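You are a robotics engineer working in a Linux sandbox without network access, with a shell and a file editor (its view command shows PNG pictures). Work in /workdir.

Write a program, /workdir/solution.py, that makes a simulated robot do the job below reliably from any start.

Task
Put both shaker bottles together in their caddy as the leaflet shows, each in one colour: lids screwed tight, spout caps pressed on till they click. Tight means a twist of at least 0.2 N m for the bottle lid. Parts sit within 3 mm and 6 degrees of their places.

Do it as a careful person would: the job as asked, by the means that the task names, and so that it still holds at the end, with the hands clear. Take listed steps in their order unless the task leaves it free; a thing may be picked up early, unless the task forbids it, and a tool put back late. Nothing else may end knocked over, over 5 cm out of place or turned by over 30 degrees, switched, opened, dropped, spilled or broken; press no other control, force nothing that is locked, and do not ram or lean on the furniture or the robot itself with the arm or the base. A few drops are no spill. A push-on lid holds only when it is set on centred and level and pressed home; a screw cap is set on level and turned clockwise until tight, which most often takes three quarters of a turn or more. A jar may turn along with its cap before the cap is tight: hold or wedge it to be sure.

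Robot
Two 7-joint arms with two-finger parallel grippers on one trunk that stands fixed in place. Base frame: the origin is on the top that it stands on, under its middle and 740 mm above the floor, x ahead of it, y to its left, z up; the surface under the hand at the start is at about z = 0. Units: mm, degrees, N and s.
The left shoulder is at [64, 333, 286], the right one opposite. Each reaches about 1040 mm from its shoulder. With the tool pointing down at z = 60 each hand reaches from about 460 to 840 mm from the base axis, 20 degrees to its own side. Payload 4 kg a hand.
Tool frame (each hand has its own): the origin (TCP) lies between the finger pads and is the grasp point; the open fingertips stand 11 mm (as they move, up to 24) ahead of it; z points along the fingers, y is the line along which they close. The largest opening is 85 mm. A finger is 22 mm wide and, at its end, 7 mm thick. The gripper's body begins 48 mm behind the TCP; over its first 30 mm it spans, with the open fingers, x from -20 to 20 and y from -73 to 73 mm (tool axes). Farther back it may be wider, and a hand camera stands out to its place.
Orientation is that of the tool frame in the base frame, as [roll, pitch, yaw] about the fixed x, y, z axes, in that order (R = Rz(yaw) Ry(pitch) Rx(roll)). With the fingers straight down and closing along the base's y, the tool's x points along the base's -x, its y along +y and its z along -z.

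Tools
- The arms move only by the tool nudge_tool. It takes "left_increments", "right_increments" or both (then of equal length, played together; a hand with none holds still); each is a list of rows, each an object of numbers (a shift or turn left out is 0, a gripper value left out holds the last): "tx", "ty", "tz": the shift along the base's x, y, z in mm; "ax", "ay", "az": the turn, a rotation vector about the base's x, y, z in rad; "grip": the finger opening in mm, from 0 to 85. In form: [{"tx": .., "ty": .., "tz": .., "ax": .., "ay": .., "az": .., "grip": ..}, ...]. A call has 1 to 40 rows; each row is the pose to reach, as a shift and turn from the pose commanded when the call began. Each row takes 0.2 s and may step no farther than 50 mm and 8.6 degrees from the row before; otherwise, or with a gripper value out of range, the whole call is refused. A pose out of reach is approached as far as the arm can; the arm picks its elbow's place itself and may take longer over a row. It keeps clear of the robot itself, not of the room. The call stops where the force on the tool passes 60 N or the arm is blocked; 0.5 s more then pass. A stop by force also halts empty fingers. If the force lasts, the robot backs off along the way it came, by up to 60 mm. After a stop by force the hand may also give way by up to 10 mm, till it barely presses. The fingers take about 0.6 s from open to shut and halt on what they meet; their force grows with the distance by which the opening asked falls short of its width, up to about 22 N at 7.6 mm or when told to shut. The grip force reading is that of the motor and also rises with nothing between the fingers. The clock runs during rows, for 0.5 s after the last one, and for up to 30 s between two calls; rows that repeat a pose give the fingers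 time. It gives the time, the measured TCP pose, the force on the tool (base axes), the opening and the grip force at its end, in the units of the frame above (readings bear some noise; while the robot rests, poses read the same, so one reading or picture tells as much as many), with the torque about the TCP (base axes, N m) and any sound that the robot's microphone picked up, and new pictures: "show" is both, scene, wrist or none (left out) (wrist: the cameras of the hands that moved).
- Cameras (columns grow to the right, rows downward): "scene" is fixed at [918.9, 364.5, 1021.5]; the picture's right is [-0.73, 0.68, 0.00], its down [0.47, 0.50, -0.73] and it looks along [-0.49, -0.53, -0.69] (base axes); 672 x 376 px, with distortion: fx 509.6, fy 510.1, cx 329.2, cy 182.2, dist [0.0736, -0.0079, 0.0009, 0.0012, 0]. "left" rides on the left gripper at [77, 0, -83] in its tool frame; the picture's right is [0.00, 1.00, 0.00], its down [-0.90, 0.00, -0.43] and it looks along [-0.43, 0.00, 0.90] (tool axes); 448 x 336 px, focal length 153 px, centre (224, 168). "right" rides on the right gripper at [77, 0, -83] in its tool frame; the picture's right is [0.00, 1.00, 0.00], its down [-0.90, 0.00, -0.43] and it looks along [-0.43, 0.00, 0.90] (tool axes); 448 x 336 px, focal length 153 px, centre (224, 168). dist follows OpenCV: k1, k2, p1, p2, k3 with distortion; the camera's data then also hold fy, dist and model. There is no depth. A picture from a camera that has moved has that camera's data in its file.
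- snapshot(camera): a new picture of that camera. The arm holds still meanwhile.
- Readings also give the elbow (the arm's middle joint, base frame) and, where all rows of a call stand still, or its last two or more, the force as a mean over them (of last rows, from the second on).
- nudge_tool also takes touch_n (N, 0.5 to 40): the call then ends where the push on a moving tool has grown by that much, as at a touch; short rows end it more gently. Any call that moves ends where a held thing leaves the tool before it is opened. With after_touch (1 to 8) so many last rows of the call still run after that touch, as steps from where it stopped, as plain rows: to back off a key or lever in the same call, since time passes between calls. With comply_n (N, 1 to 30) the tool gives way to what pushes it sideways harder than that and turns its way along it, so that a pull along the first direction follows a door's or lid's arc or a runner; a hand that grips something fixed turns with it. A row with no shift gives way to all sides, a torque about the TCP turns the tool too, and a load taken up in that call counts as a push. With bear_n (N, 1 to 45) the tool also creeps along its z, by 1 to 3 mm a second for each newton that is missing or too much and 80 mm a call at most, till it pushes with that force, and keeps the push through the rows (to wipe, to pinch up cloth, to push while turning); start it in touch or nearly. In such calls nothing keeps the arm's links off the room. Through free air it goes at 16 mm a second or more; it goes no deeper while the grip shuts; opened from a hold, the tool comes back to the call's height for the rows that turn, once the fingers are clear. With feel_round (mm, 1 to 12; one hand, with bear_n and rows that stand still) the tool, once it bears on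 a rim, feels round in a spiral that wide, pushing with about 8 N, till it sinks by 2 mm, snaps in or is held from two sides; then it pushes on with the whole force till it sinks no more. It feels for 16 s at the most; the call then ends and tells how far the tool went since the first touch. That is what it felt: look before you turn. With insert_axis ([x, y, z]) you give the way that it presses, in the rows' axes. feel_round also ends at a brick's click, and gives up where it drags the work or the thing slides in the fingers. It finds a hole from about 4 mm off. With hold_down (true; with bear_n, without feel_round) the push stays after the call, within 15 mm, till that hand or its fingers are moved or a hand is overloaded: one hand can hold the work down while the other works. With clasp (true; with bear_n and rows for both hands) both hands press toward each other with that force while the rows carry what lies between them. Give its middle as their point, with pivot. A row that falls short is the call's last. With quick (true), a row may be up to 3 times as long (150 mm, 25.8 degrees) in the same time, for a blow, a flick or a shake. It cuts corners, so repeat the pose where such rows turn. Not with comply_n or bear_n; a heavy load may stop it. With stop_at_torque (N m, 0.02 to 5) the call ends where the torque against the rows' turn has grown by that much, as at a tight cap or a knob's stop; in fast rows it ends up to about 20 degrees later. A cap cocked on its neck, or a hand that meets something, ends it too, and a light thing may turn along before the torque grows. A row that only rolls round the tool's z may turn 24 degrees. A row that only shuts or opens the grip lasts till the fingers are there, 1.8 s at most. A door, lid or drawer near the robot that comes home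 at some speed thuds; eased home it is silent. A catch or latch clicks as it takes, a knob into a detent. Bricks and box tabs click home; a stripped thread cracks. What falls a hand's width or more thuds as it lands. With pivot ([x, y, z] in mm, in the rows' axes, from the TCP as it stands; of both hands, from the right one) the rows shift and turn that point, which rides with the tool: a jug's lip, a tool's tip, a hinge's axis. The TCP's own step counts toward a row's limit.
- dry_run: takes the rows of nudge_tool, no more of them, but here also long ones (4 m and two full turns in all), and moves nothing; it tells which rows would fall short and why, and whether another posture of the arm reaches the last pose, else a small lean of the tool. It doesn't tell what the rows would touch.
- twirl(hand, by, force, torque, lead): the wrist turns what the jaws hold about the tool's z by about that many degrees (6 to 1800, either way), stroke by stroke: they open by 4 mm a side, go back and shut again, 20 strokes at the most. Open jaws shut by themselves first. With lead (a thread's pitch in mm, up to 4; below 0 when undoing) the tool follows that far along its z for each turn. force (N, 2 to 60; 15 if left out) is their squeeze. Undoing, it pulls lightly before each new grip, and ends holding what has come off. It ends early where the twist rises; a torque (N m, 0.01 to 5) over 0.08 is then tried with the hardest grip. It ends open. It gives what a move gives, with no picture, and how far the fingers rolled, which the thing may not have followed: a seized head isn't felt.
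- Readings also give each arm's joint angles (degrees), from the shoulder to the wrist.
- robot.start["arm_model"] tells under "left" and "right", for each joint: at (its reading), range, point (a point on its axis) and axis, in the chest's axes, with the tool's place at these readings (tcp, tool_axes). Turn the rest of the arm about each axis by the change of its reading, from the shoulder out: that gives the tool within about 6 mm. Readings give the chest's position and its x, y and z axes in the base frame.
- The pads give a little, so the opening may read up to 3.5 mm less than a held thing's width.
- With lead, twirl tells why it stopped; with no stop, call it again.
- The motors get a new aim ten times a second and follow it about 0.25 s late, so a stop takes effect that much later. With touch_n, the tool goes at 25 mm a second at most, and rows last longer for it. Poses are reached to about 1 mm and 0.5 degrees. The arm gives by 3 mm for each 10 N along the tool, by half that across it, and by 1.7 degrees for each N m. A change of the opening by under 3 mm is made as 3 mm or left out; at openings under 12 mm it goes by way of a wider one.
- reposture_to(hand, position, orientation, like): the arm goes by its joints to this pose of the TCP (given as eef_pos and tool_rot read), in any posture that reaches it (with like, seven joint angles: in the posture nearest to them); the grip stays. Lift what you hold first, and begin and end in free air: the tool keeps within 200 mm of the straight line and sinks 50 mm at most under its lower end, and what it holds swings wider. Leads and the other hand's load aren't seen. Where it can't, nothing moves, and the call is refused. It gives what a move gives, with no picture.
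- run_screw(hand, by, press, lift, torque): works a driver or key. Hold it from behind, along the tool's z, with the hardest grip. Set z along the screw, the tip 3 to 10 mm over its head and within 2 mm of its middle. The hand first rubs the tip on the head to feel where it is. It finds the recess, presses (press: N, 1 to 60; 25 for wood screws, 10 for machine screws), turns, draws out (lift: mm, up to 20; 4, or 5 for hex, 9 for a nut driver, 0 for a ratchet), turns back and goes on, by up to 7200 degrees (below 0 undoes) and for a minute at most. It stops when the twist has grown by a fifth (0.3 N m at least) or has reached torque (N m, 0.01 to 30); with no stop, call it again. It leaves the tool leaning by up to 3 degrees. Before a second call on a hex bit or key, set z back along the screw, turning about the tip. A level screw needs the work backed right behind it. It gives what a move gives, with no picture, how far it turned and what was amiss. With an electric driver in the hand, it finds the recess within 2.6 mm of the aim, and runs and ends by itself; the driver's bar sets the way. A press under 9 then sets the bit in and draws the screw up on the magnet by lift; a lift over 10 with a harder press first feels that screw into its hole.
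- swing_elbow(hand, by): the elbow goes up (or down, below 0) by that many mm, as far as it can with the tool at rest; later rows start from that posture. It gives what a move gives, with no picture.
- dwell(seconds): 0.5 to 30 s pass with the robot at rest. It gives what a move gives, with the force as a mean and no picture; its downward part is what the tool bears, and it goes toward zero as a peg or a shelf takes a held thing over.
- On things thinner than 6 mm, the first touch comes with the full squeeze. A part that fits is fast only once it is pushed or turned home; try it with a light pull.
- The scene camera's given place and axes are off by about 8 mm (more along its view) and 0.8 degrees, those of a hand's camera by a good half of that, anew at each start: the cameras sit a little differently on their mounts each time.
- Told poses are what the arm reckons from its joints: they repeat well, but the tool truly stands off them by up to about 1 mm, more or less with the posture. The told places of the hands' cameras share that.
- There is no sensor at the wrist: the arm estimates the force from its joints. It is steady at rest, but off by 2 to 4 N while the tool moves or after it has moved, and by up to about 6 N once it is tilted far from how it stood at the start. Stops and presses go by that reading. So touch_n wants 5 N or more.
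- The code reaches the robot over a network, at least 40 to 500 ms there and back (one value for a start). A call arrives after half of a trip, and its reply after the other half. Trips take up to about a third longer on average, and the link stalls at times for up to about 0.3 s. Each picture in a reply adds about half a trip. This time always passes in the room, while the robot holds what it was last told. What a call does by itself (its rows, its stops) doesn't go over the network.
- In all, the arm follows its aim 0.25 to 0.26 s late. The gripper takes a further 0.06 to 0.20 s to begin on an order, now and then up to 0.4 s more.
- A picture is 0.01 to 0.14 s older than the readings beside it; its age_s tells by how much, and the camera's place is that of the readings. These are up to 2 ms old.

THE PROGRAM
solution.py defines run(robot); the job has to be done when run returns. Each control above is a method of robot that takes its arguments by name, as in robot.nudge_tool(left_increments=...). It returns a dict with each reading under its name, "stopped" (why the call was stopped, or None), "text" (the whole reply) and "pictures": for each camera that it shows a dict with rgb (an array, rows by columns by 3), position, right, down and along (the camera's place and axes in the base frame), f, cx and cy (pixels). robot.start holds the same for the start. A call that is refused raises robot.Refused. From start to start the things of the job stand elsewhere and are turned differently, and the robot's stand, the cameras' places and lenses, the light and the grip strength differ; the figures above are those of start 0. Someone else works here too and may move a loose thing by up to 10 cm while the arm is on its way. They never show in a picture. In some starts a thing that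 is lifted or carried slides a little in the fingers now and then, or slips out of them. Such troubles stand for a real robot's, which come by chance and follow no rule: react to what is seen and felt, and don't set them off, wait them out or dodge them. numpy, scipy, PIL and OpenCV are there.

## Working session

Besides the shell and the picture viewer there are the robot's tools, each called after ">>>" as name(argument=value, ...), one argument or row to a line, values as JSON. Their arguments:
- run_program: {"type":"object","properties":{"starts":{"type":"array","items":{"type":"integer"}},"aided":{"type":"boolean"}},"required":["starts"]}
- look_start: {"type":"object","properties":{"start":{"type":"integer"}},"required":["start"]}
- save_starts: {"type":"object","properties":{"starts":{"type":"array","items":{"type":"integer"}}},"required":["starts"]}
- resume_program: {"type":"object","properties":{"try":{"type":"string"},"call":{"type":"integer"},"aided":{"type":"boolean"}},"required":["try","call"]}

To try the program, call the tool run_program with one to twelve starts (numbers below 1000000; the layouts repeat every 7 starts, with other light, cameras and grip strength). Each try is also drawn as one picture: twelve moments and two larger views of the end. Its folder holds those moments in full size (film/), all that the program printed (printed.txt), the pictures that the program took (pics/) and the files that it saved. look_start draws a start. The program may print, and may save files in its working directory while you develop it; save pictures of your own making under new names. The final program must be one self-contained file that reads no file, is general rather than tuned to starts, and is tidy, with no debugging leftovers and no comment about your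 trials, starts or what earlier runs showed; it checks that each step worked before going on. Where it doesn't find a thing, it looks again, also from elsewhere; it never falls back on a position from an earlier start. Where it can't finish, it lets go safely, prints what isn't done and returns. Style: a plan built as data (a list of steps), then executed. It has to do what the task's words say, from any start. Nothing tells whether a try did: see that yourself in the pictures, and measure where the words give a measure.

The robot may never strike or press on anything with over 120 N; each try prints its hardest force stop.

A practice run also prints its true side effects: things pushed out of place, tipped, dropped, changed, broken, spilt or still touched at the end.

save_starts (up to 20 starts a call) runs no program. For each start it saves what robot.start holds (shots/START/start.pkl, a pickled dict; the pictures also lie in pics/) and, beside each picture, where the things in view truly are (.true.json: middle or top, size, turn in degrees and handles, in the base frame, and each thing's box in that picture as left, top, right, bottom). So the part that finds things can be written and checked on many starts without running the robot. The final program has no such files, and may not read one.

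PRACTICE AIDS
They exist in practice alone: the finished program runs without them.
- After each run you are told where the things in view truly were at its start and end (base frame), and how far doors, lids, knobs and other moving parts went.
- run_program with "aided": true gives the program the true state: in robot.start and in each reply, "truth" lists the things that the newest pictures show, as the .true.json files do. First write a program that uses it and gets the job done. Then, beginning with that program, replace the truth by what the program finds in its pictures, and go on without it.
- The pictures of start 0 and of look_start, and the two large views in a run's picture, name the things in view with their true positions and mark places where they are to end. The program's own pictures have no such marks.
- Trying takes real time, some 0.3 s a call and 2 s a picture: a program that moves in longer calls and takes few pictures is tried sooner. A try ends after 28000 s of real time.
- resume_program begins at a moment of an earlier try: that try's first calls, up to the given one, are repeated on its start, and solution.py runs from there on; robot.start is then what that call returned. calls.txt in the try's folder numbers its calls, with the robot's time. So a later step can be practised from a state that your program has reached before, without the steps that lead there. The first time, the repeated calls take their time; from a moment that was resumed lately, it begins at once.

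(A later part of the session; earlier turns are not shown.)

View /workdir/w/scenes2.png

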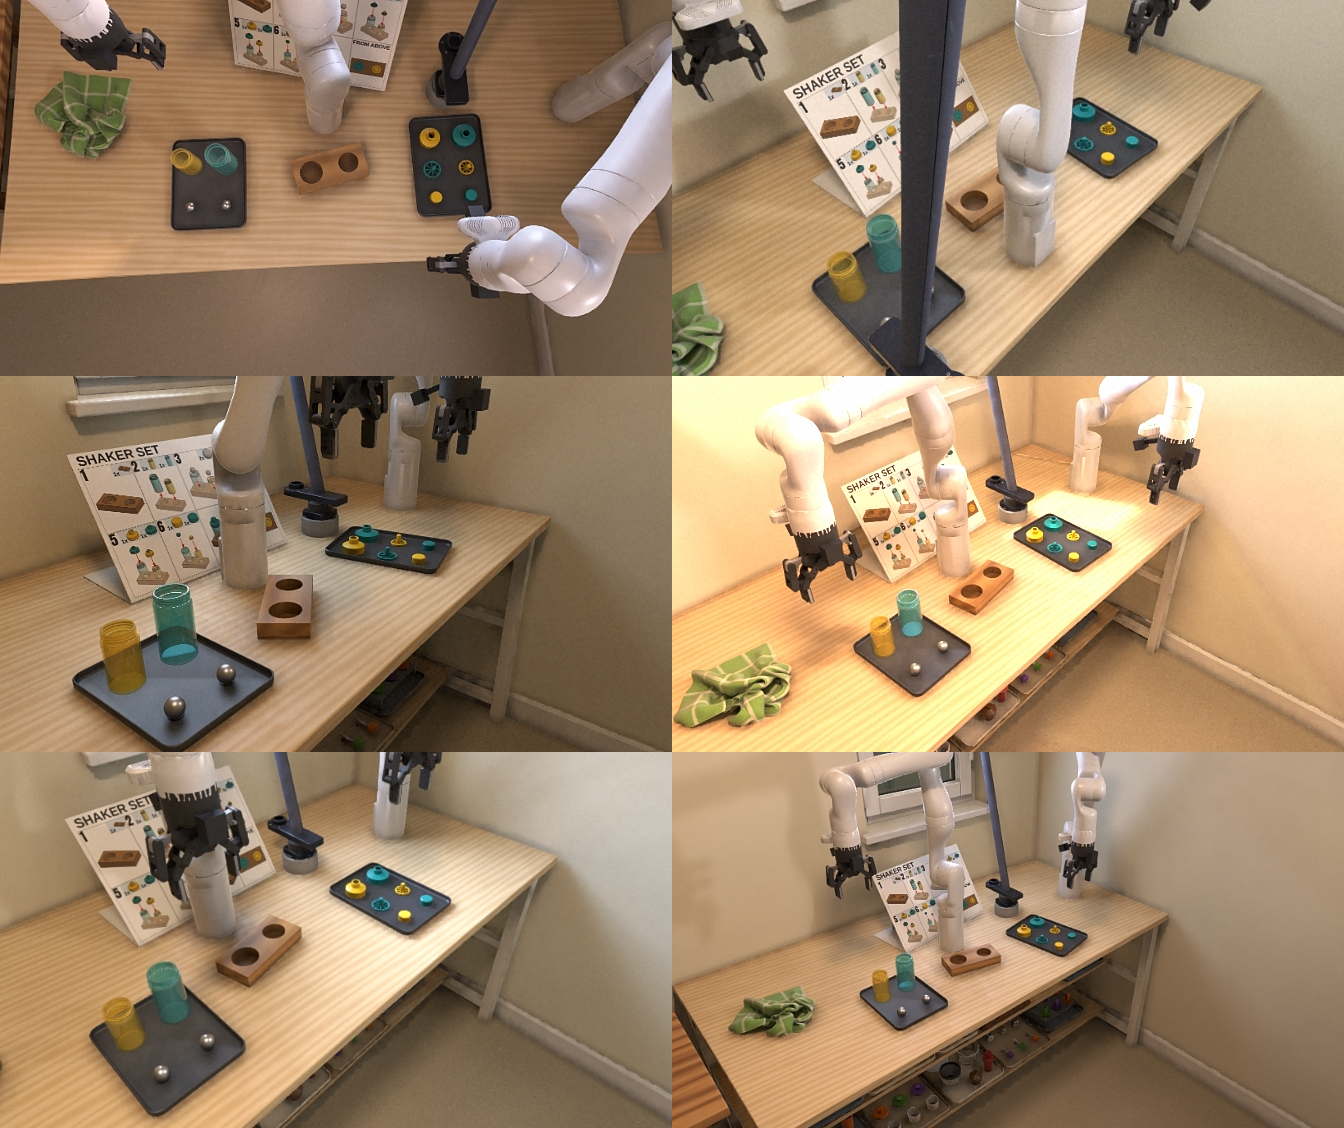

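View /workdir/w/wrists.png

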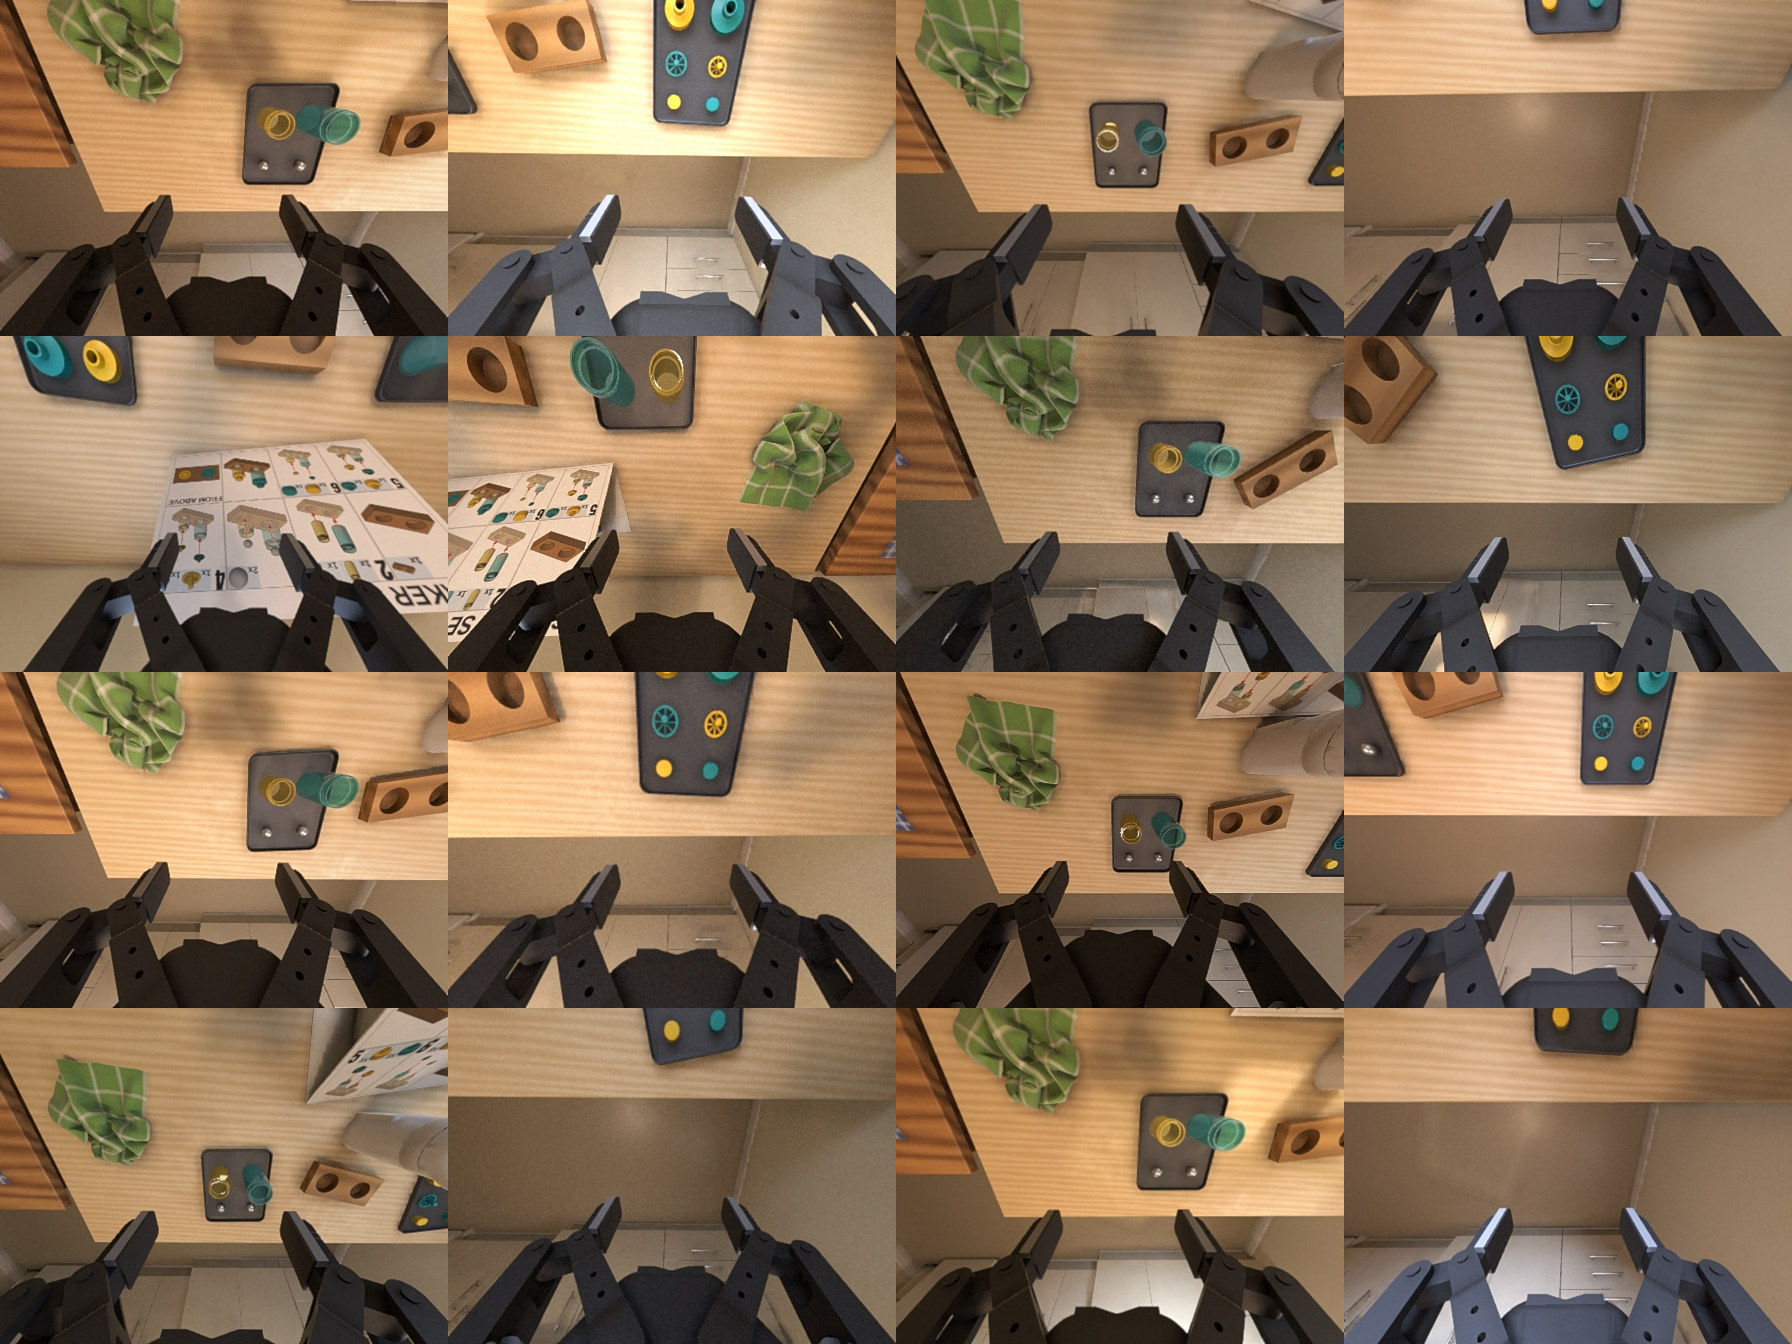

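>>> look_start(
  start=9,
)

```text
t: 0.0
left_eef_pos: [538.6, -72.4, 302.2]
left_tool_rot: [180.0, 0.0, 179.9]
left_contact_force: [0.0, 0.0, 0.0]
left_wrist_torque: [0.0, 0.0, 0.0]
left_gripper_width: 85.3
left_grasp_force: 0.0
left_joint angles: [41.0, 48.2, 4.0, 33.4, -3.0, 98.4, 141.2]
left_elbow: [300.0, 128.0, 566.0]
right_eef_pos: [62.2, -676.5, 317.6]
right_tool_rot: [-180.0, 0.0, -180.0]
right_contact_force: [0.0, 0.0, 0.0]
right_wrist_torque: [0.0, 0.0, 0.0]
right_gripper_width: 85.3
right_grasp_force: 0.1
right_joint angles: [-83.3, 5.6, 7.3, 98.7, -0.7, 75.8, -89.3]
right_elbow: [59.0, -372.0, 705.2]
chest position: [-0.0, -0.1, 285.8]
chest axes: [[1.0, 0.0, 0.0], [0.0, 1.0, 0.0], [0.0, 0.0, 1.0]]
pictures: runs/002_start9/pics/000_scene.png, runs/002_start9/pics/000_right.png, runs/002_start9/pics/000_left.png
```

```bash
cd /workdir; cat > w/lib0.py <<'E'
import numpy as np, pickle, json
from scipy.spatial.transform import Rotation as Rot
from PIL import Image
np.set_printoptions(precision=2, suppress=True, linewidth=160)

def rpy(r): return Rot.from_euler('xyz', r, degrees=True).as_matrix()
def to_rpy(R): return Rot.from_matrix(R).as_euler('xyz', degrees=True).tolist()
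def Rz(a): return Rot.from_euler('z', a, degrees=True).as_matrix()
def Ry(a): return Rot.from_euler('y', a, degrees=True).as_matrix()
DOWN = np.diag([-1., 1., -1.])
def tool(yaw, tilt=0.):
    # yaw 0: camera at -x side, looking to +x. tilt>0: fingers point forward (toward +x at yaw 0)
    return Rz(yaw) @ Ry(-tilt) @ DOWN

class Bot:
    def __init__(s, robot):
        s.r = robot; s.last = robot.start; s.n = 0
        s.cmd = {h: s.pose(h) for h in ('left', 'right')}
    def pose(s, h): return np.array(s.last[h+'_eef_pos'], float), rpy(s.last[h+'_tool_rot'])
    def rows(s, h, pts, step=40, ang=7.5):
        p0, R0 = s.cmd[h]; out = []; p, R = p0, R0
        for (p1, R1) in pts:
            p1 = np.array(p1, float)
            w = Rot.from_matrix(R1 @ R.T).as_rotvec()
            n = max(1, int(np.ceil(max(np.linalg.norm(p1-p)/step, np.degrees(np.linalg.norm(w))/ang))))
            for i in range(1, n+1):
                out.append((p+(p1-p)*i/n, Rot.from_rotvec(w*i/n).as_matrix() @ R))
            p, R = p1, R1
        return out
    def enc(s, h, poses, grip=None):
        p0, R0 = s.cmd[h]; out = []
        for p, R in poses:
            w = Rot.from_matrix(R @ R0.T).as_rotvec(); d = p-p0
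            r = dict(tx=d[0], ty=d[1], tz=d[2], ax=w[0], ay=w[1], az=w[2])
            r = {k: float(v) for k, v in r.items()}
            if grip is not None: r['grip'] = float(grip)
            out.append(r)
        return out
    def go(s, h, p=None, R=None, step=40, ang=7.5, grip=None, hold=0, **kw):
        p = s.cmd[h][0] if p is None else np.array(p, float); R = s.cmd[h][1] if R is None else R
        poses = s.rows(h, [(p, R)], step, ang); poses += [poses[-1]]*hold
        while poses:
            ch, poses = poses[:40], poses[40:]
            k = dict(kw)
            if poses: k.pop('show', None)
            s.last = s.r.nudge_tool(**{h+'_increments': s.enc(h, ch, grip)}, **k)
            s.cmd[h] = ch[-1]
            e = np.linalg.norm(s.pose(h)[0]-ch[-1][0])
            if s.last['stopped'] or e > 5:
                print('  !!', h, 'stopped', s.last['stopped'], 'err', round(e, 1)); s.cmd[h] = s.pose(h); break
        s.say(h)
        return s.last
    def say(s, h):
        L = s.last
        print(h, 't', L['t'], L[h+'_eef_pos'], L[h+'_tool_rot'], 'F', L[h+'_contact_force'], 'T', L[h+'_wrist_torque'], 'w', L[h+'_gripper_width'], 'gf', L[h+'_grasp_force'], 'q', L[h+'_joint angles'], L['stopped'])
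    def repost(s, h, p, R, like=None):
        kw = {} if like is None else dict(like=[float(a) for a in like])
        s.last = s.r.reposture_to(hand=h, position=[float(a) for a in p], orientation=to_rpy(R), **kw)
        s.cmd[h] = (np.array(p, float), R); s.say(h)
    def snap(s, cam):
        r = s.r.snapshot(camera=cam); return r
E
cat > w/e1.py <<'E'
def run(robot):
    b = Bot(robot)
    # leaflet close ups (layout 2)
    b.go('right', [330, -600, 380], tool(0))
    b.go('right', [330, -355, 420], tool(0))
    r = b.snap('right'); print(r['text']); print(r.keys())
    def cam_at(c, pitch, yaw=5):
        # camera on top: tool rolled by 180
        R = tool(yaw+180, -pitch)
        return np.array(c, float) - R @ np.array([77, 0, -83.]), R
    b.go('right', [330, -355, 330], tool(0, 10)); b.snap('right')
    b.go('right', [380, -355, 300], tool(0, 20)); b.snap('right')
    b.go('right', [400, -430, 300], tool(0, 30)); b.snap('right')
    b.go('right', [400, -280, 300], tool(0, 30)); b.snap('right')
    b.go('right', [330, -600, 380], tool(0))
    b.go('right', [250, -710, 120], tool(0)); b.snap('right')
    b.go('right', [180, -700, 80], tool(0)); b.snap('right')
    b.go('right', [180, -700, 300], tool(0))
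    b.go('left', [280, -70, 200], tool(0)); b.snap('left')
    b.go('left', [280, -70, 300], tool(0)); b.snap('scene')
E
cat w/lib0.py w/e1.py > solution.py
```

```text
(no output)
```

>>> run_program(
  starts=[2],
  aided=true,
)

```text
start 2: the program ran to its end; ended at 21 s after 21 calls; force stops 0; side effects: none; picture: runs/003_start2/film.png
truly, at the start (base frame, mm): bottle caddy middle [205.0, -377.0, 17.0], turned -94.0 degrees; shaker bottle middle [229.0, -118.0, 62.0], turned -90.0 degrees; mixing ball middle [119.0, -118.0, 18.0], turned -90.0 degrees; strainer grid middle [161.0, -660.0, 17.0], turned -96.0 degrees; shaker bottle middle [229.0, -28.0, 52.0], turned -90.0 degrees; mixing ball middle [119.0, -28.0, 18.0], turned -90.0 degrees; strainer grid middle [151.0, -750.0, 17.0], turned -96.0 degrees; bottle lid middle [235.0, -759.0, 22.0], turned -96.0 degrees; spout cap middle [76.0, -741.0, 12.0], turned -96.0 degrees; bottle lid middle [245.0, -670.0, 22.0], turned -96.0 degrees; spout cap middle [86.0, -652.0, 12.0], turned -96.0 degrees; shaker leaflet middle [479.0, -355.0, 133.0], turned -85.0 degrees; bottle tray middle [179.0, -73.0, 8.0], turned -90.0 degrees; napkin middle [351.0, 257.0, 18.0], its own corners [[315.0, 211.0, 1.0], [265.0, 279.0, 15.0], [380.0, 358.0, 1.0], [467.0, 148.0, 1.0]], 32% lying open
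truly, at the end (base frame, mm): bottle caddy middle [205.0, -377.0, 17.0], turned -94.0 degrees; shaker bottle middle [229.0, -118.0, 62.0], turned -90.0 degrees; mixing ball middle [119.0, -118.0, 18.0], turned -90.0 degrees; strainer grid middle [161.0, -660.0, 17.0], turned -96.0 degrees; shaker bottle middle [229.0, -28.0, 52.0], turned -90.0 degrees; mixing ball middle [119.0, -28.0, 18.0], turned -90.0 degrees; strainer grid middle [151.0, -750.0, 17.0], turned -96.0 degrees; bottle lid middle [235.0, -759.0, 22.0], turned -96.0 degrees; spout cap middle [76.0, -741.0, 12.0], turned -96.0 degrees; bottle lid middle [245.0, -670.0, 22.0], turned -96.0 degrees; spout cap middle [86.0, -652.0, 12.0], turned -96.0 degrees; bottle lid tray middle [166.0, -706.0, 8.0], turned -96.0 degrees; bottle tray middle [179.0, -73.0, 8.0], turned -90.0 degrees; shaker leaflet middle [479.0, -355.0, 133.0], turned -85.0 degrees; napkin middle [351.0, 257.0, 18.0], its own corners [[315.0, 211.0, 1.0], [265.0, 279.0, 15.0], [380.0, 358.0, 1.0], [467.0, 148.0, 1.0]], 32% lying open
right t 1.8 [329.4, -600.1, 380.6] [179.8, 0.2, -179.9] F [-2.0, 0.7, 0.1] T [-0.05, -0.12, -0.21] w 85.3 gf 0.0 q [3.8, 13.8, 64.5, 84.3, -12.7, 89.8, -119.8] None
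right t 4.2 [329.9, -355.1, 419.6] [179.9, 0.0, 180.0] F [-0.6, 0.0, -1.0] T [0.0, -0.16, -0.05] w 85.3 gf 0.2 q [1.2, -6.0, 5.9, 91.4, 0.6, 94.5, -175.2] None
taken
dict_keys(['stopped', 'text', 'taken', 'truth', 'pictures'])
right t 5.5 [329.6, -355.1, 330.2] [-179.9, 10.1, -179.9] F [-0.4, -0.6, -0.5] T [-0.02, -0.02, -0.13] w 85.3 gf 0.0 q [0.2, -12.7, 5.4, 114.0, 0.4, 68.6, -174.9] None
right t 6.6 [380.2, -354.8, 299.9] [180.0, 19.6, -179.9] F [-0.5, 0.8, -0.6] T [-0.28, 0.12, -0.26] w 85.3 gf 0.0 q [-0.1, -10.8, 5.6, 120.8, -1.3, 50.5, -173.4] None
right t 8.0 [400.0, -430.2, 300.2] [180.0, 29.9, -179.9] F [1.0, -0.4, 0.7] T [-0.06, 0.4, -0.05] w 85.3 gf 0.0 q [-1.3, -11.8, 22.2, 125.6, -11.8, 38.5, -148.4] None
right t 9.8 [400.0, -280.2, 299.9] [-179.7, 29.9, 179.9] F [0.2, -0.2, -0.7] T [0.04, 0.24, -0.12] w 85.3 gf 0.1 q [-32.9, -16.1, -34.8, 126.1, -11.8, 37.7, -176.0] None
right t 12.3 [329.5, -600.8, 380.0] [179.8, -0.1, -180.0] F [0.7, 0.4, 1.2] T [-0.17, 0.25, -0.06] w 85.3 gf 0.0 q [-44.0, 9.4, 1.8, 82.7, -0.4, 88.2, -134.2] None
right t 14.5 [249.6, -709.8, 119.6] [179.8, -0.1, -180.0] F [-1.1, 1.1, -0.6] T [-0.23, -0.19, -0.01] w 85.3 gf 0.1 q [-59.6, 29.1, 5.7, 106.5, -3.9, 44.8, -112.7] None
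right t 15.8 [179.5, -699.7, 80.2] [180.0, 0.0, 180.0] F [-1.3, -0.7, -0.6] T [-0.02, -0.28, -0.02] w 85.3 gf 0.0 q [-69.3, 30.2, 4.1, 115.6, -3.7, 34.3, -104.2] None
right t 17.7 [179.7, -700.1, 300.7] [-179.9, -0.1, 180.0] F [-1.6, 0.6, 0.6] T [-0.18, -0.24, -0.2] w 85.3 gf 0.1 q [-67.7, 11.8, 5.5, 94.4, -1.0, 73.8, -106.6] None
left t 19.2 [279.7, -69.8, 199.9] [-180.0, 0.0, -179.9] F [-1.5, 1.3, 0.0] T [-0.21, -0.27, -0.04] w 85.3 gf 0.0 q [46.4, 27.7, -21.6, 93.3, 11.3, 61.2, 108.6] None
left t 20.7 [280.6, -69.9, 300.5] [-179.9, 0.0, -179.9] F [-2.2, -1.6, 1.0] T [0.22, -0.34, -0.08] w 85.3 gf 0.1 q [45.2, 22.7, -23.6, 81.3, 9.1, 77.8, 110.8] None
```

```bash
cd /workdir; ls runs/003_start2 runs/003_start2/pics; cat runs/003_start2/calls.txt | cut -c1-200 | head -30; python3 -c "
from PIL import Image
import glob
fs=sorted(glob.glob('runs/003_start2/pics/*right.png'))
print(fs)
ims=[Image.open(f).rotate(180).resize((896,672),Image.LANCZOS) for f in fs[-7:-2]]
W=Image.new('RGB',(1792,1344))
for i,im in enumerate(ims[1:5]): W.paste(im,((i%2)*896,(i//2)*672))
W.save('w/a.png')
"
```

```text
runs/003_start2:
calls.txt
film
film.png
pics
printed.txt
solution.py

runs/003_start2/pics:
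000_left.json
000_left.png
000_right.json
000_right.png
000_scene.json
000_scene.png
003_right.json
003_right.png
006_right.json
006_right.png
008_right.json
008_right.png
010_right.json
010_right.png
012_right.json
012_right.png
016_right.json
016_right.png
018_right.json
018_right.png
022_left.json
022_left.png
024_scene.json
024_scene.png
1 1.8 s nudge_tool
2 4.2 s nudge_tool
3 4.3 s snapshot
4 5.5 s nudge_tool
5 5.6 s snapshot
6 6.6 s nudge_tool
7 6.7 s snapshot
8 8.0 s nudge_tool
9 8.1 s snapshot
10 9.8 s nudge_tool
11 9.9 s snapshot
12 12.3 s nudge_tool
13 14.5 s nudge_tool
14 14.6 s snapshot
15 15.8 s nudge_tool
16 15.9 s snapshot
17 17.7 s nudge_tool
18 19.2 s nudge_tool
19 19.3 s snapshot
20 20.7 s nudge_tool
21 20.8 s snapshot
['runs/003_start2/pics/000_right.png', 'runs/003_start2/pics/003_right.png', 'runs/003_start2/pics/006_right.png', 'runs/003_start2/pics/008_right.png', 'runs/003_start2/pics/010_right.png', 'runs/003_start2/pics/012_right.png', 'runs/003_start2/pics/016_right.png', 'runs/003_start2/pics/018_right.png']
```

View /workdir/w/a.png

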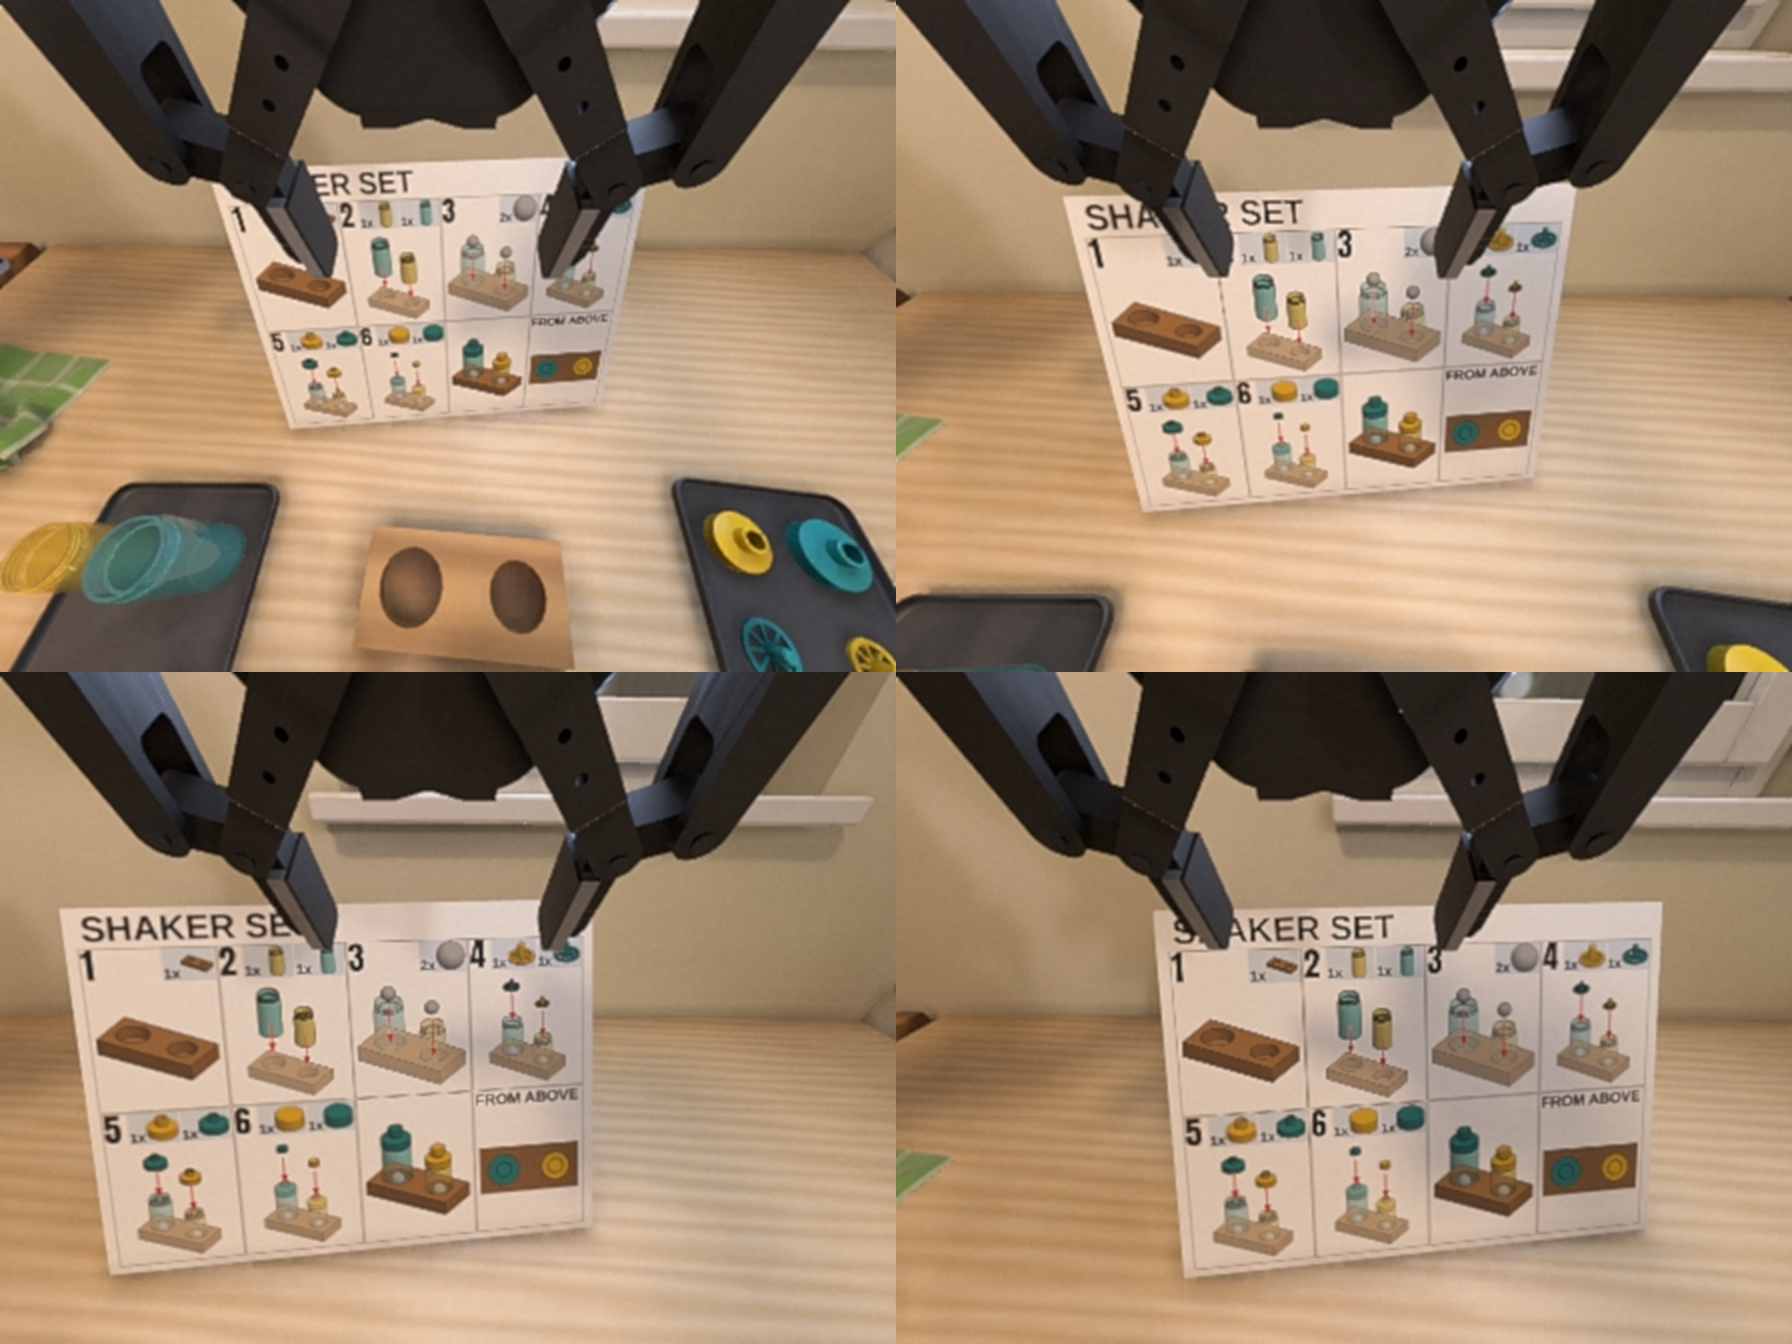

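```bash
cd /workdir; python3 -c "
from PIL import Image
import glob
fs=['runs/003_start2/pics/'+x for x in ['016_right.png','018_right.png','022_left.png','003_right.png']]
ims=[Image.open(f).resize((896,672),Image.LANCZOS) for f in fs]
W=Image.new('RGB',(1792,1344))
for i,im in enumerate(ims): W.paste(im,((i%2)*896,(i//2)*672))
W.save('w/a.png')
"
```

```text
(no output)
```

View /workdir/w/a.png

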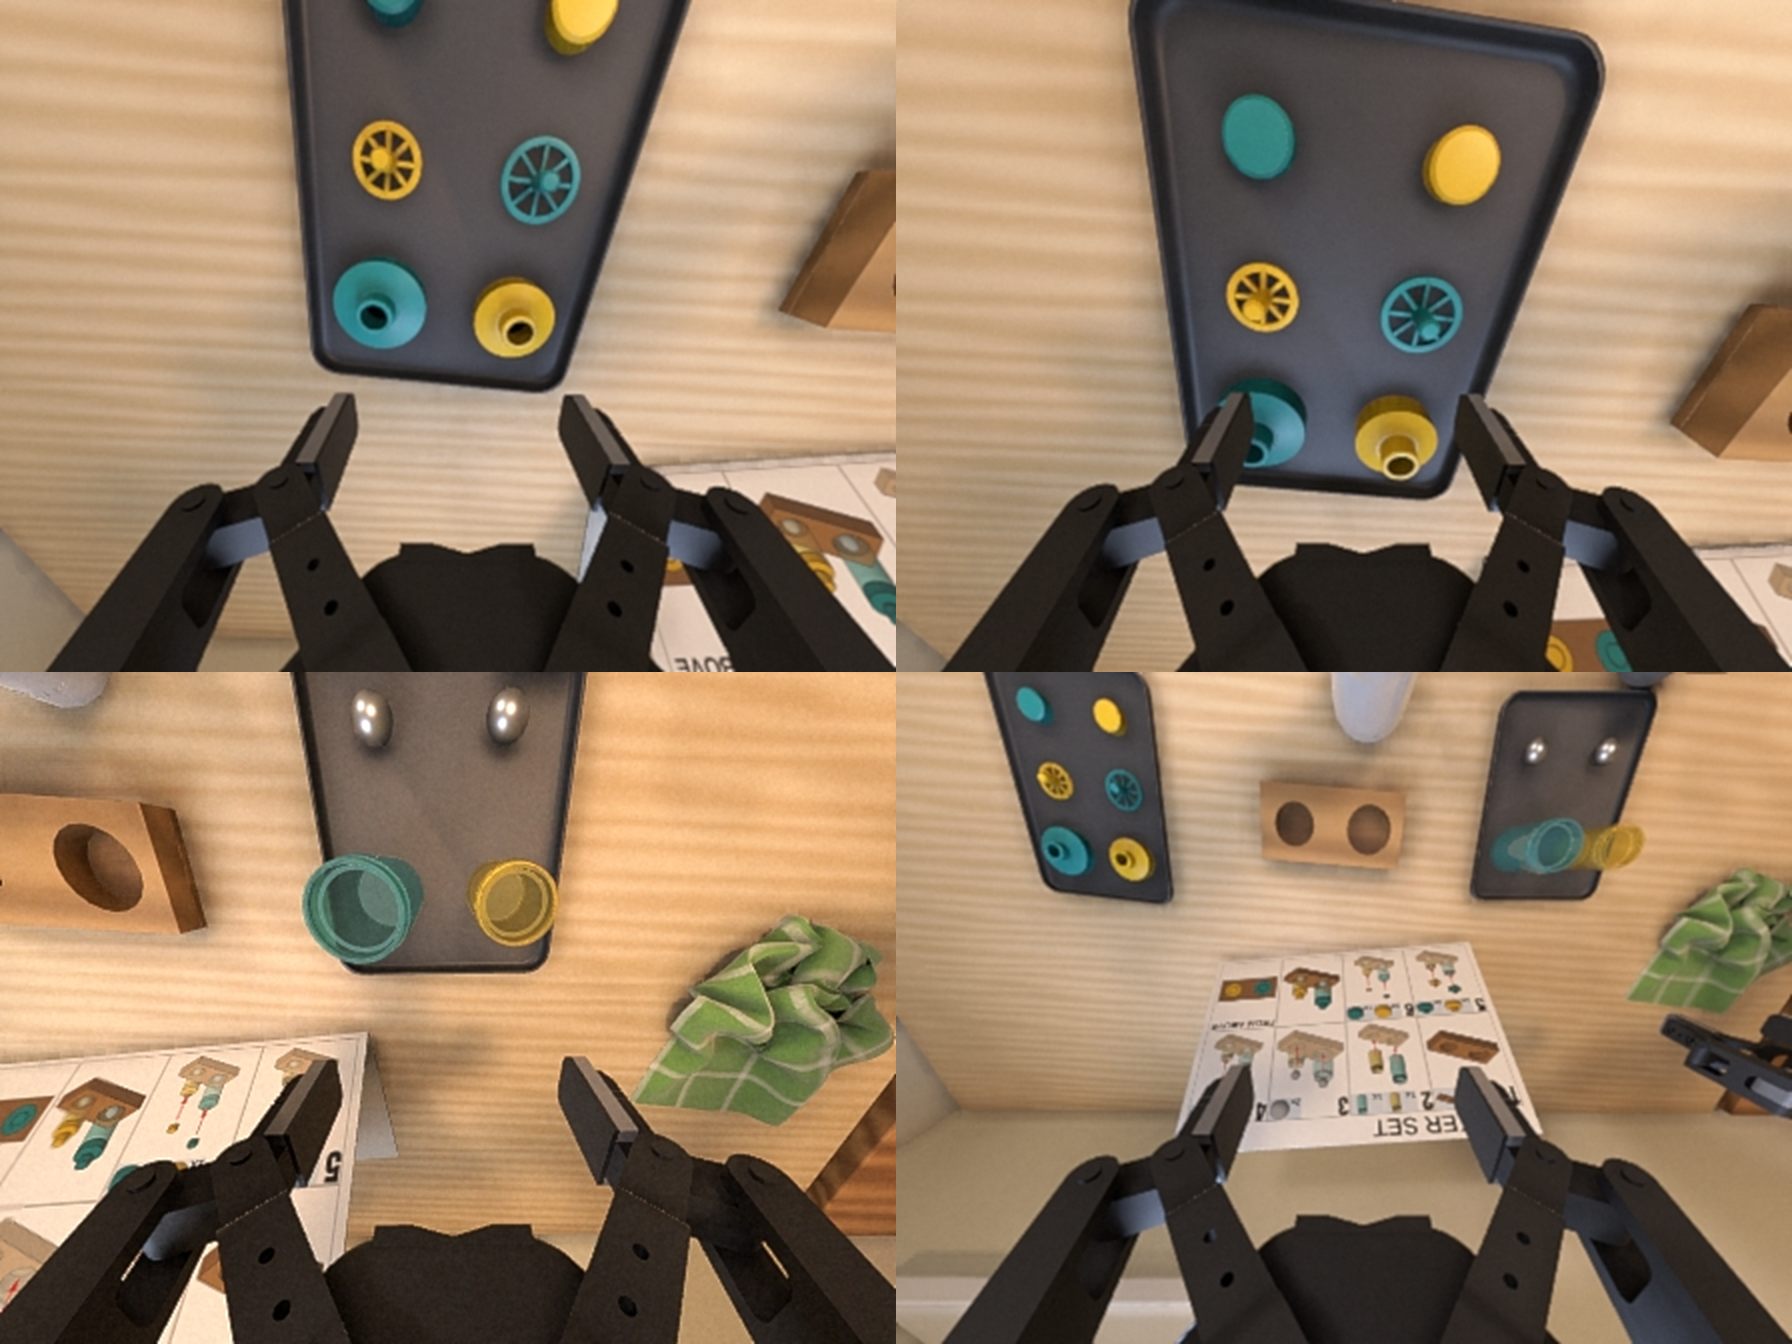

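View /workdir/runs/003_start2/film.png

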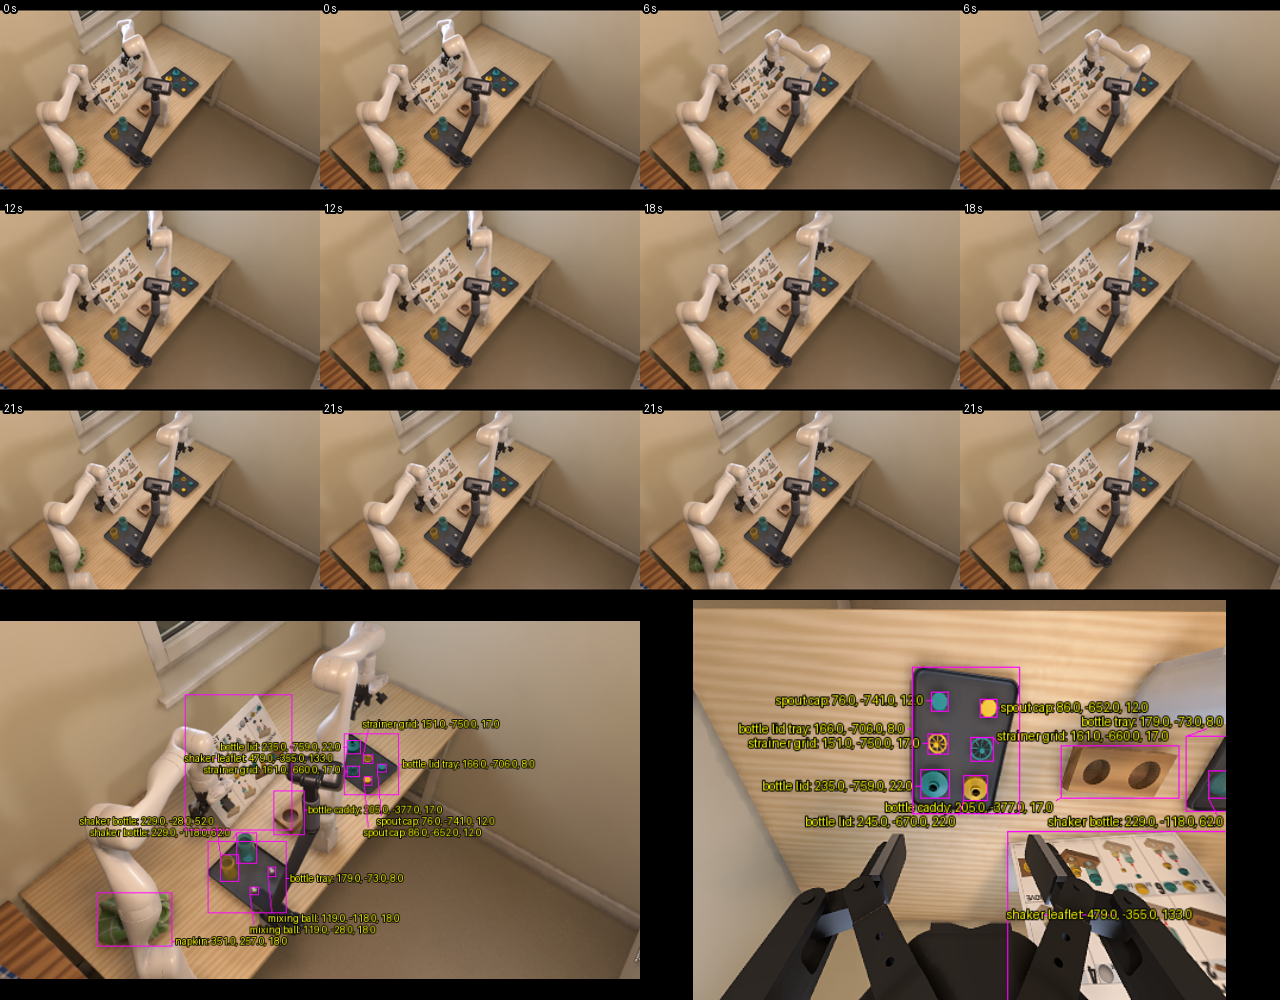

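```bash
cd /workdir; cat > w/kin0.py <<'E'
class Kin:
    def __init__(s, start, h):
        m = start['arm_model'][h]
        C = np.array(start['chest axes'], float).T; c = np.array(start['chest position'], float)
        s.at = np.radians(m['at']); s.lim = np.radians(m['range'])
        s.P = np.array(m['point']) @ C.T + c
        s.A = np.array(m['axis']) @ C.T; s.A /= np.linalg.norm(s.A, axis=1)[:, None]
        s.tcp = C @ np.array(m['tcp']) + c
        s.R0 = C @ np.array(m['tool_axes']).T
        s.K = [np.array([[0,-a[2],a[1]],[a[2],0,-a[0]],[-a[1],a[0],0]]) for a in s.A]
        s.K2 = [k@k for k in s.K]
    def fk(s, q):
        R = np.eye(3); t = np.zeros(3); P = np.empty((7,3)); A = np.empty((7,3))
        for i in range(7):
            P[i] = R@s.P[i]+t; A[i] = R@s.A[i]
            d = q[i]-s.at[i]
            R = R@(np.eye(3)+np.sin(d)*s.K[i]+(1-np.cos(d))*s.K2[i]); t = P[i]-R@s.P[i]
        return R@s.tcp+t, R@s.R0, P, A
    def ik(s, p, R, q0, n=80):
        q = np.array(q0, float)
        for it in range(n):
            x, Rq, P, A = s.fk(q)
            e = np.r_[(p-x)/300, Rot.from_matrix(R@Rq.T).as_rotvec()]
            J = np.vstack([np.cross(A, x-P).T/300, A.T])
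            Ji = J.T@np.linalg.inv(J@J.T+1e-3*np.eye(6))
            z = np.zeros(7); z[2] = -0.2*q[2]
            dq = Ji@e+(np.eye(7)-Ji@J)@z*(it < n-15)
            dq *= min(1, 0.3/np.abs(dq).max())
            q = np.clip(q+dq, s.lim[:,0], s.lim[:,1])
        x, Rq, P, A = s.fk(q)
        return q, np.linalg.norm(p-x)+300*np.linalg.norm(Rot.from_matrix(R@Rq.T).as_rotvec())
E
cat w/lib0.py w/kin0.py > w/t.py; cat >> w/t.py <<'E'
d=pickle.load(open('shots/2/start.pkl','rb'))
k=Kin(d,'right')
print(k.fk(np.radians([-59.6, 29.1, 5.7, 106.5, -3.9, 44.8, -112.7]))[:2])
print(k.fk(np.radians([-32.9, -16.1, -34.8, 126.1, -11.8, 37.7, -176.0]))[:2])
print(k.fk(np.zeros(7)))
print(Kin(d,'left').fk(np.zeros(7)))
for z in (20,60,100,120,140):
  for tilt in (0,10,20,30):
    for r in range(100,300,5):
        q,e=k.ik(np.array([60+r,-330,z]),tool(180,tilt),np.radians([0,20,0,120,0,40,0]))
        if e<1: print('z',z,'tilt',tilt,'rmin',r,np.degrees(q)); break
E
python3 w/t.py
```

```text
(array([ 249.59, -709.56,  119.39]), array([[-1.,  0., -0.],
       [ 0.,  1.,  0.],
       [ 0.,  0., -1.]]))
(array([ 399.67, -280.09,  299.42]), array([[-0.87,  0.  ,  0.5 ],
       [ 0.  ,  1.  , -0.01],
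       [-0.5 , -0.  , -0.87]]))
(array([  59.83, -328.69, 1330.3 ]), array([[-1.,  0.,  0.],
       [-0., -1., -0.],
       [ 0., -0.,  1.]]), array([[  60.03, -330.08,  157.4 ],
       [  60.03, -335.4 ,  285.7 ],
       [  60.01, -341.85,  496.16],
       [  59.96, -335.43,  706.45],
       [  59.93, -329.05,  914.9 ],
       [  59.96, -328.92, 1020.8 ],
       [  59.89, -328.69, 1188.2 ]]), array([[ 0.,  0.,  1.],
       [-0.,  1.,  0.],
       [ 0., -0., -1.],
       [-0.,  1., -0.],
       [ 0., -0., -1.],
       [-0.,  1.,  0.],
       [-0.,  0., -1.]]))
(array([  59.72,  328.66, 1330.39]), array([[-1.,  0., -0.],
       [-0., -1.,  0.],
       [-0.,  0.,  1.]]), array([[  59.77,  329.92,  157.4 ],
       [  59.78,  335.31,  285.7 ],
       [  59.79,  341.66,  496.1 ],
       [  59.72,  335.32,  706.53],
       [  59.7 ,  328.91,  914.99],
       [  59.79,  328.75, 1020.89],
       [  59.74,  328.6 , 1188.29]]), array([[ 0.,  0., -1.],
       [-0.,  1.,  0.],
       [-0.,  0.,  1.],
       [-0.,  1., -0.],
       [-0.,  0.,  1.],
       [-0.,  1., -0.],
       [-0.,  0.,  1.]]))
z 20 tilt 0 rmin 240 [ -0.35  31.8   -0.03 144.89   0.17   3.31   0.14]
z 20 tilt 10 rmin 190 [ -0.32  32.95   0.01 144.35   0.21  12.7    0.09]
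z 20 tilt 20 rmin 140 [ -0.32  36.21   0.01 144.3    0.28  19.48   0.02]
z 20 tilt 30 rmin 100 [ -0.31  41.35   0.01 142.9    0.31  25.74  -0.03]
z 60 tilt 0 rmin 230 [ -0.37  22.1   -0.03 144.73   0.03  13.17   0.3 ]
z 60 tilt 10 rmin 180 [ -0.34  23.36  -0.   144.37   0.14  22.27   0.18]
z 60 tilt 20 rmin 130 [ -0.34  26.67  -0.   144.75   0.22  28.58   0.1 ]
z 60 tilt 30 rmin 100 [ -0.31  32.38   0.   142.27   0.25  35.36   0.05]
z 100 tilt 0 rmin 210 [ -0.38  11.62  -0.   144.92  -0.01  23.46   0.36]
z 100 tilt 10 rmin 160 [ -0.37  12.98  -0.   144.75   0.11  32.27   0.25]
z 100 tilt 20 rmin 115 [ -0.36  16.65  -0.   144.76   0.18  38.59   0.17]
z 100 tilt 30 rmin 100 [ -0.32  23.78  -0.   140.53   0.2   45.68   0.11]
z 120 tilt 0 rmin 200 [ -0.4    6.35  -0.   144.45  -0.01  29.2    0.38]
z 120 tilt 10 rmin 150 [ -0.39   7.73  -0.   144.38   0.1   37.89   0.28]
z 120 tilt 20 rmin 105 [ -0.38  11.4   -0.   144.65   0.17  43.95   0.21]
z 120 tilt 30 rmin 100 [ -0.32  19.77  -0.   139.29   0.19  50.94   0.14]
z 140 tilt 0 rmin 180 [ -0.44  -0.16  -0.   144.99  -0.    35.17   0.42]
z 140 tilt 10 rmin 130 [ -0.44   1.26  -0.02 145.     0.1   43.7    0.33]
z 140 tilt 20 rmin 100 [ -0.39   6.74  -0.   143.42   0.16  49.84   0.24]
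z 140 tilt 30 rmin 100 [ -0.32  16.    -0.   137.82   0.18  56.19   0.16]
```

```bash
cd /workdir; cat > w/e2.py <<'E'
def run(robot):
    b = Bot(robot)
    def cam_at(c, yaw, tilt):
        R = tool(yaw, tilt)
        return np.array(c, float) - R @ np.array([77, 0, -83.]), R
    def sn(h, name):
        r = b.snap(h); pickle.dump((r['pictures'][h], b.pose(h), r.get('truth')), open(name+'.pkl', 'wb'))
    # left looks at the lid tray from the +y side, looking toward -y
    b.go('left', [330, 0, 300], tool(-90))
    p, R = cam_at([150, 150, 200], -90, 0)
    b.go('left', [380, 0, 300], tool(-135))
    for i, (c, yaw, tilt) in enumerate([([410, 30, 60], -180, 70), ([400, -57, 50], -180, 70), ([330, -10, 60], -180, 70), ([250, -10, 70], -180, 70)]):
        p, R = cam_at(c, yaw, tilt)
        if i == 0: b.go('left', p+[0, 0, 200], R)
        b.go('left', p, R); sn('left', 'lid%d' % i)
    b.go('left', p+[100, 0, 200], R)
    b.go('left', [380, 0, 300], tool(-135))
    b.go('left', [380, 100, 300], tool(-90))
    # right looks at bottles and caddy
    b.go('right', [330, -700, 300], tool(90))
    b.go('right', [380, -640, 300], tool(180))
    for i, (c, yaw, tilt) in enumerate([([290, -640, 120], 180, 70), ([270, -595, 150], 180, 55), ([260, -685, 130], 180, 55), ([340, -640, 70], 180, 70)]):
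        p, R = cam_at(c, yaw, tilt)
        if i == 0: b.go('right', p+[0, 0, 100], R)
        if i == 3: p = p + [70, 0, 0]
        b.go('right', p, R); sn('right', 'bot%d' % i)
    b.go('right', p+[0, 0, 200], R)
    for i, (c, yaw, tilt) in enumerate([([300, -330, 130], 180, 30), ([290, -270, 130], 180, 30), ([380, -310, 80], 180, 60)]):
        p, R = cam_at(c, yaw, tilt)
        if i == 0: b.go('right', p+[0, 0, 100], R)
        b.go('right', p, R); sn('right', 'cad%d' % i)
E
cat w/lib0.py w/kin0.py w/e2.py > solution.py
```

```text
(no output)
```

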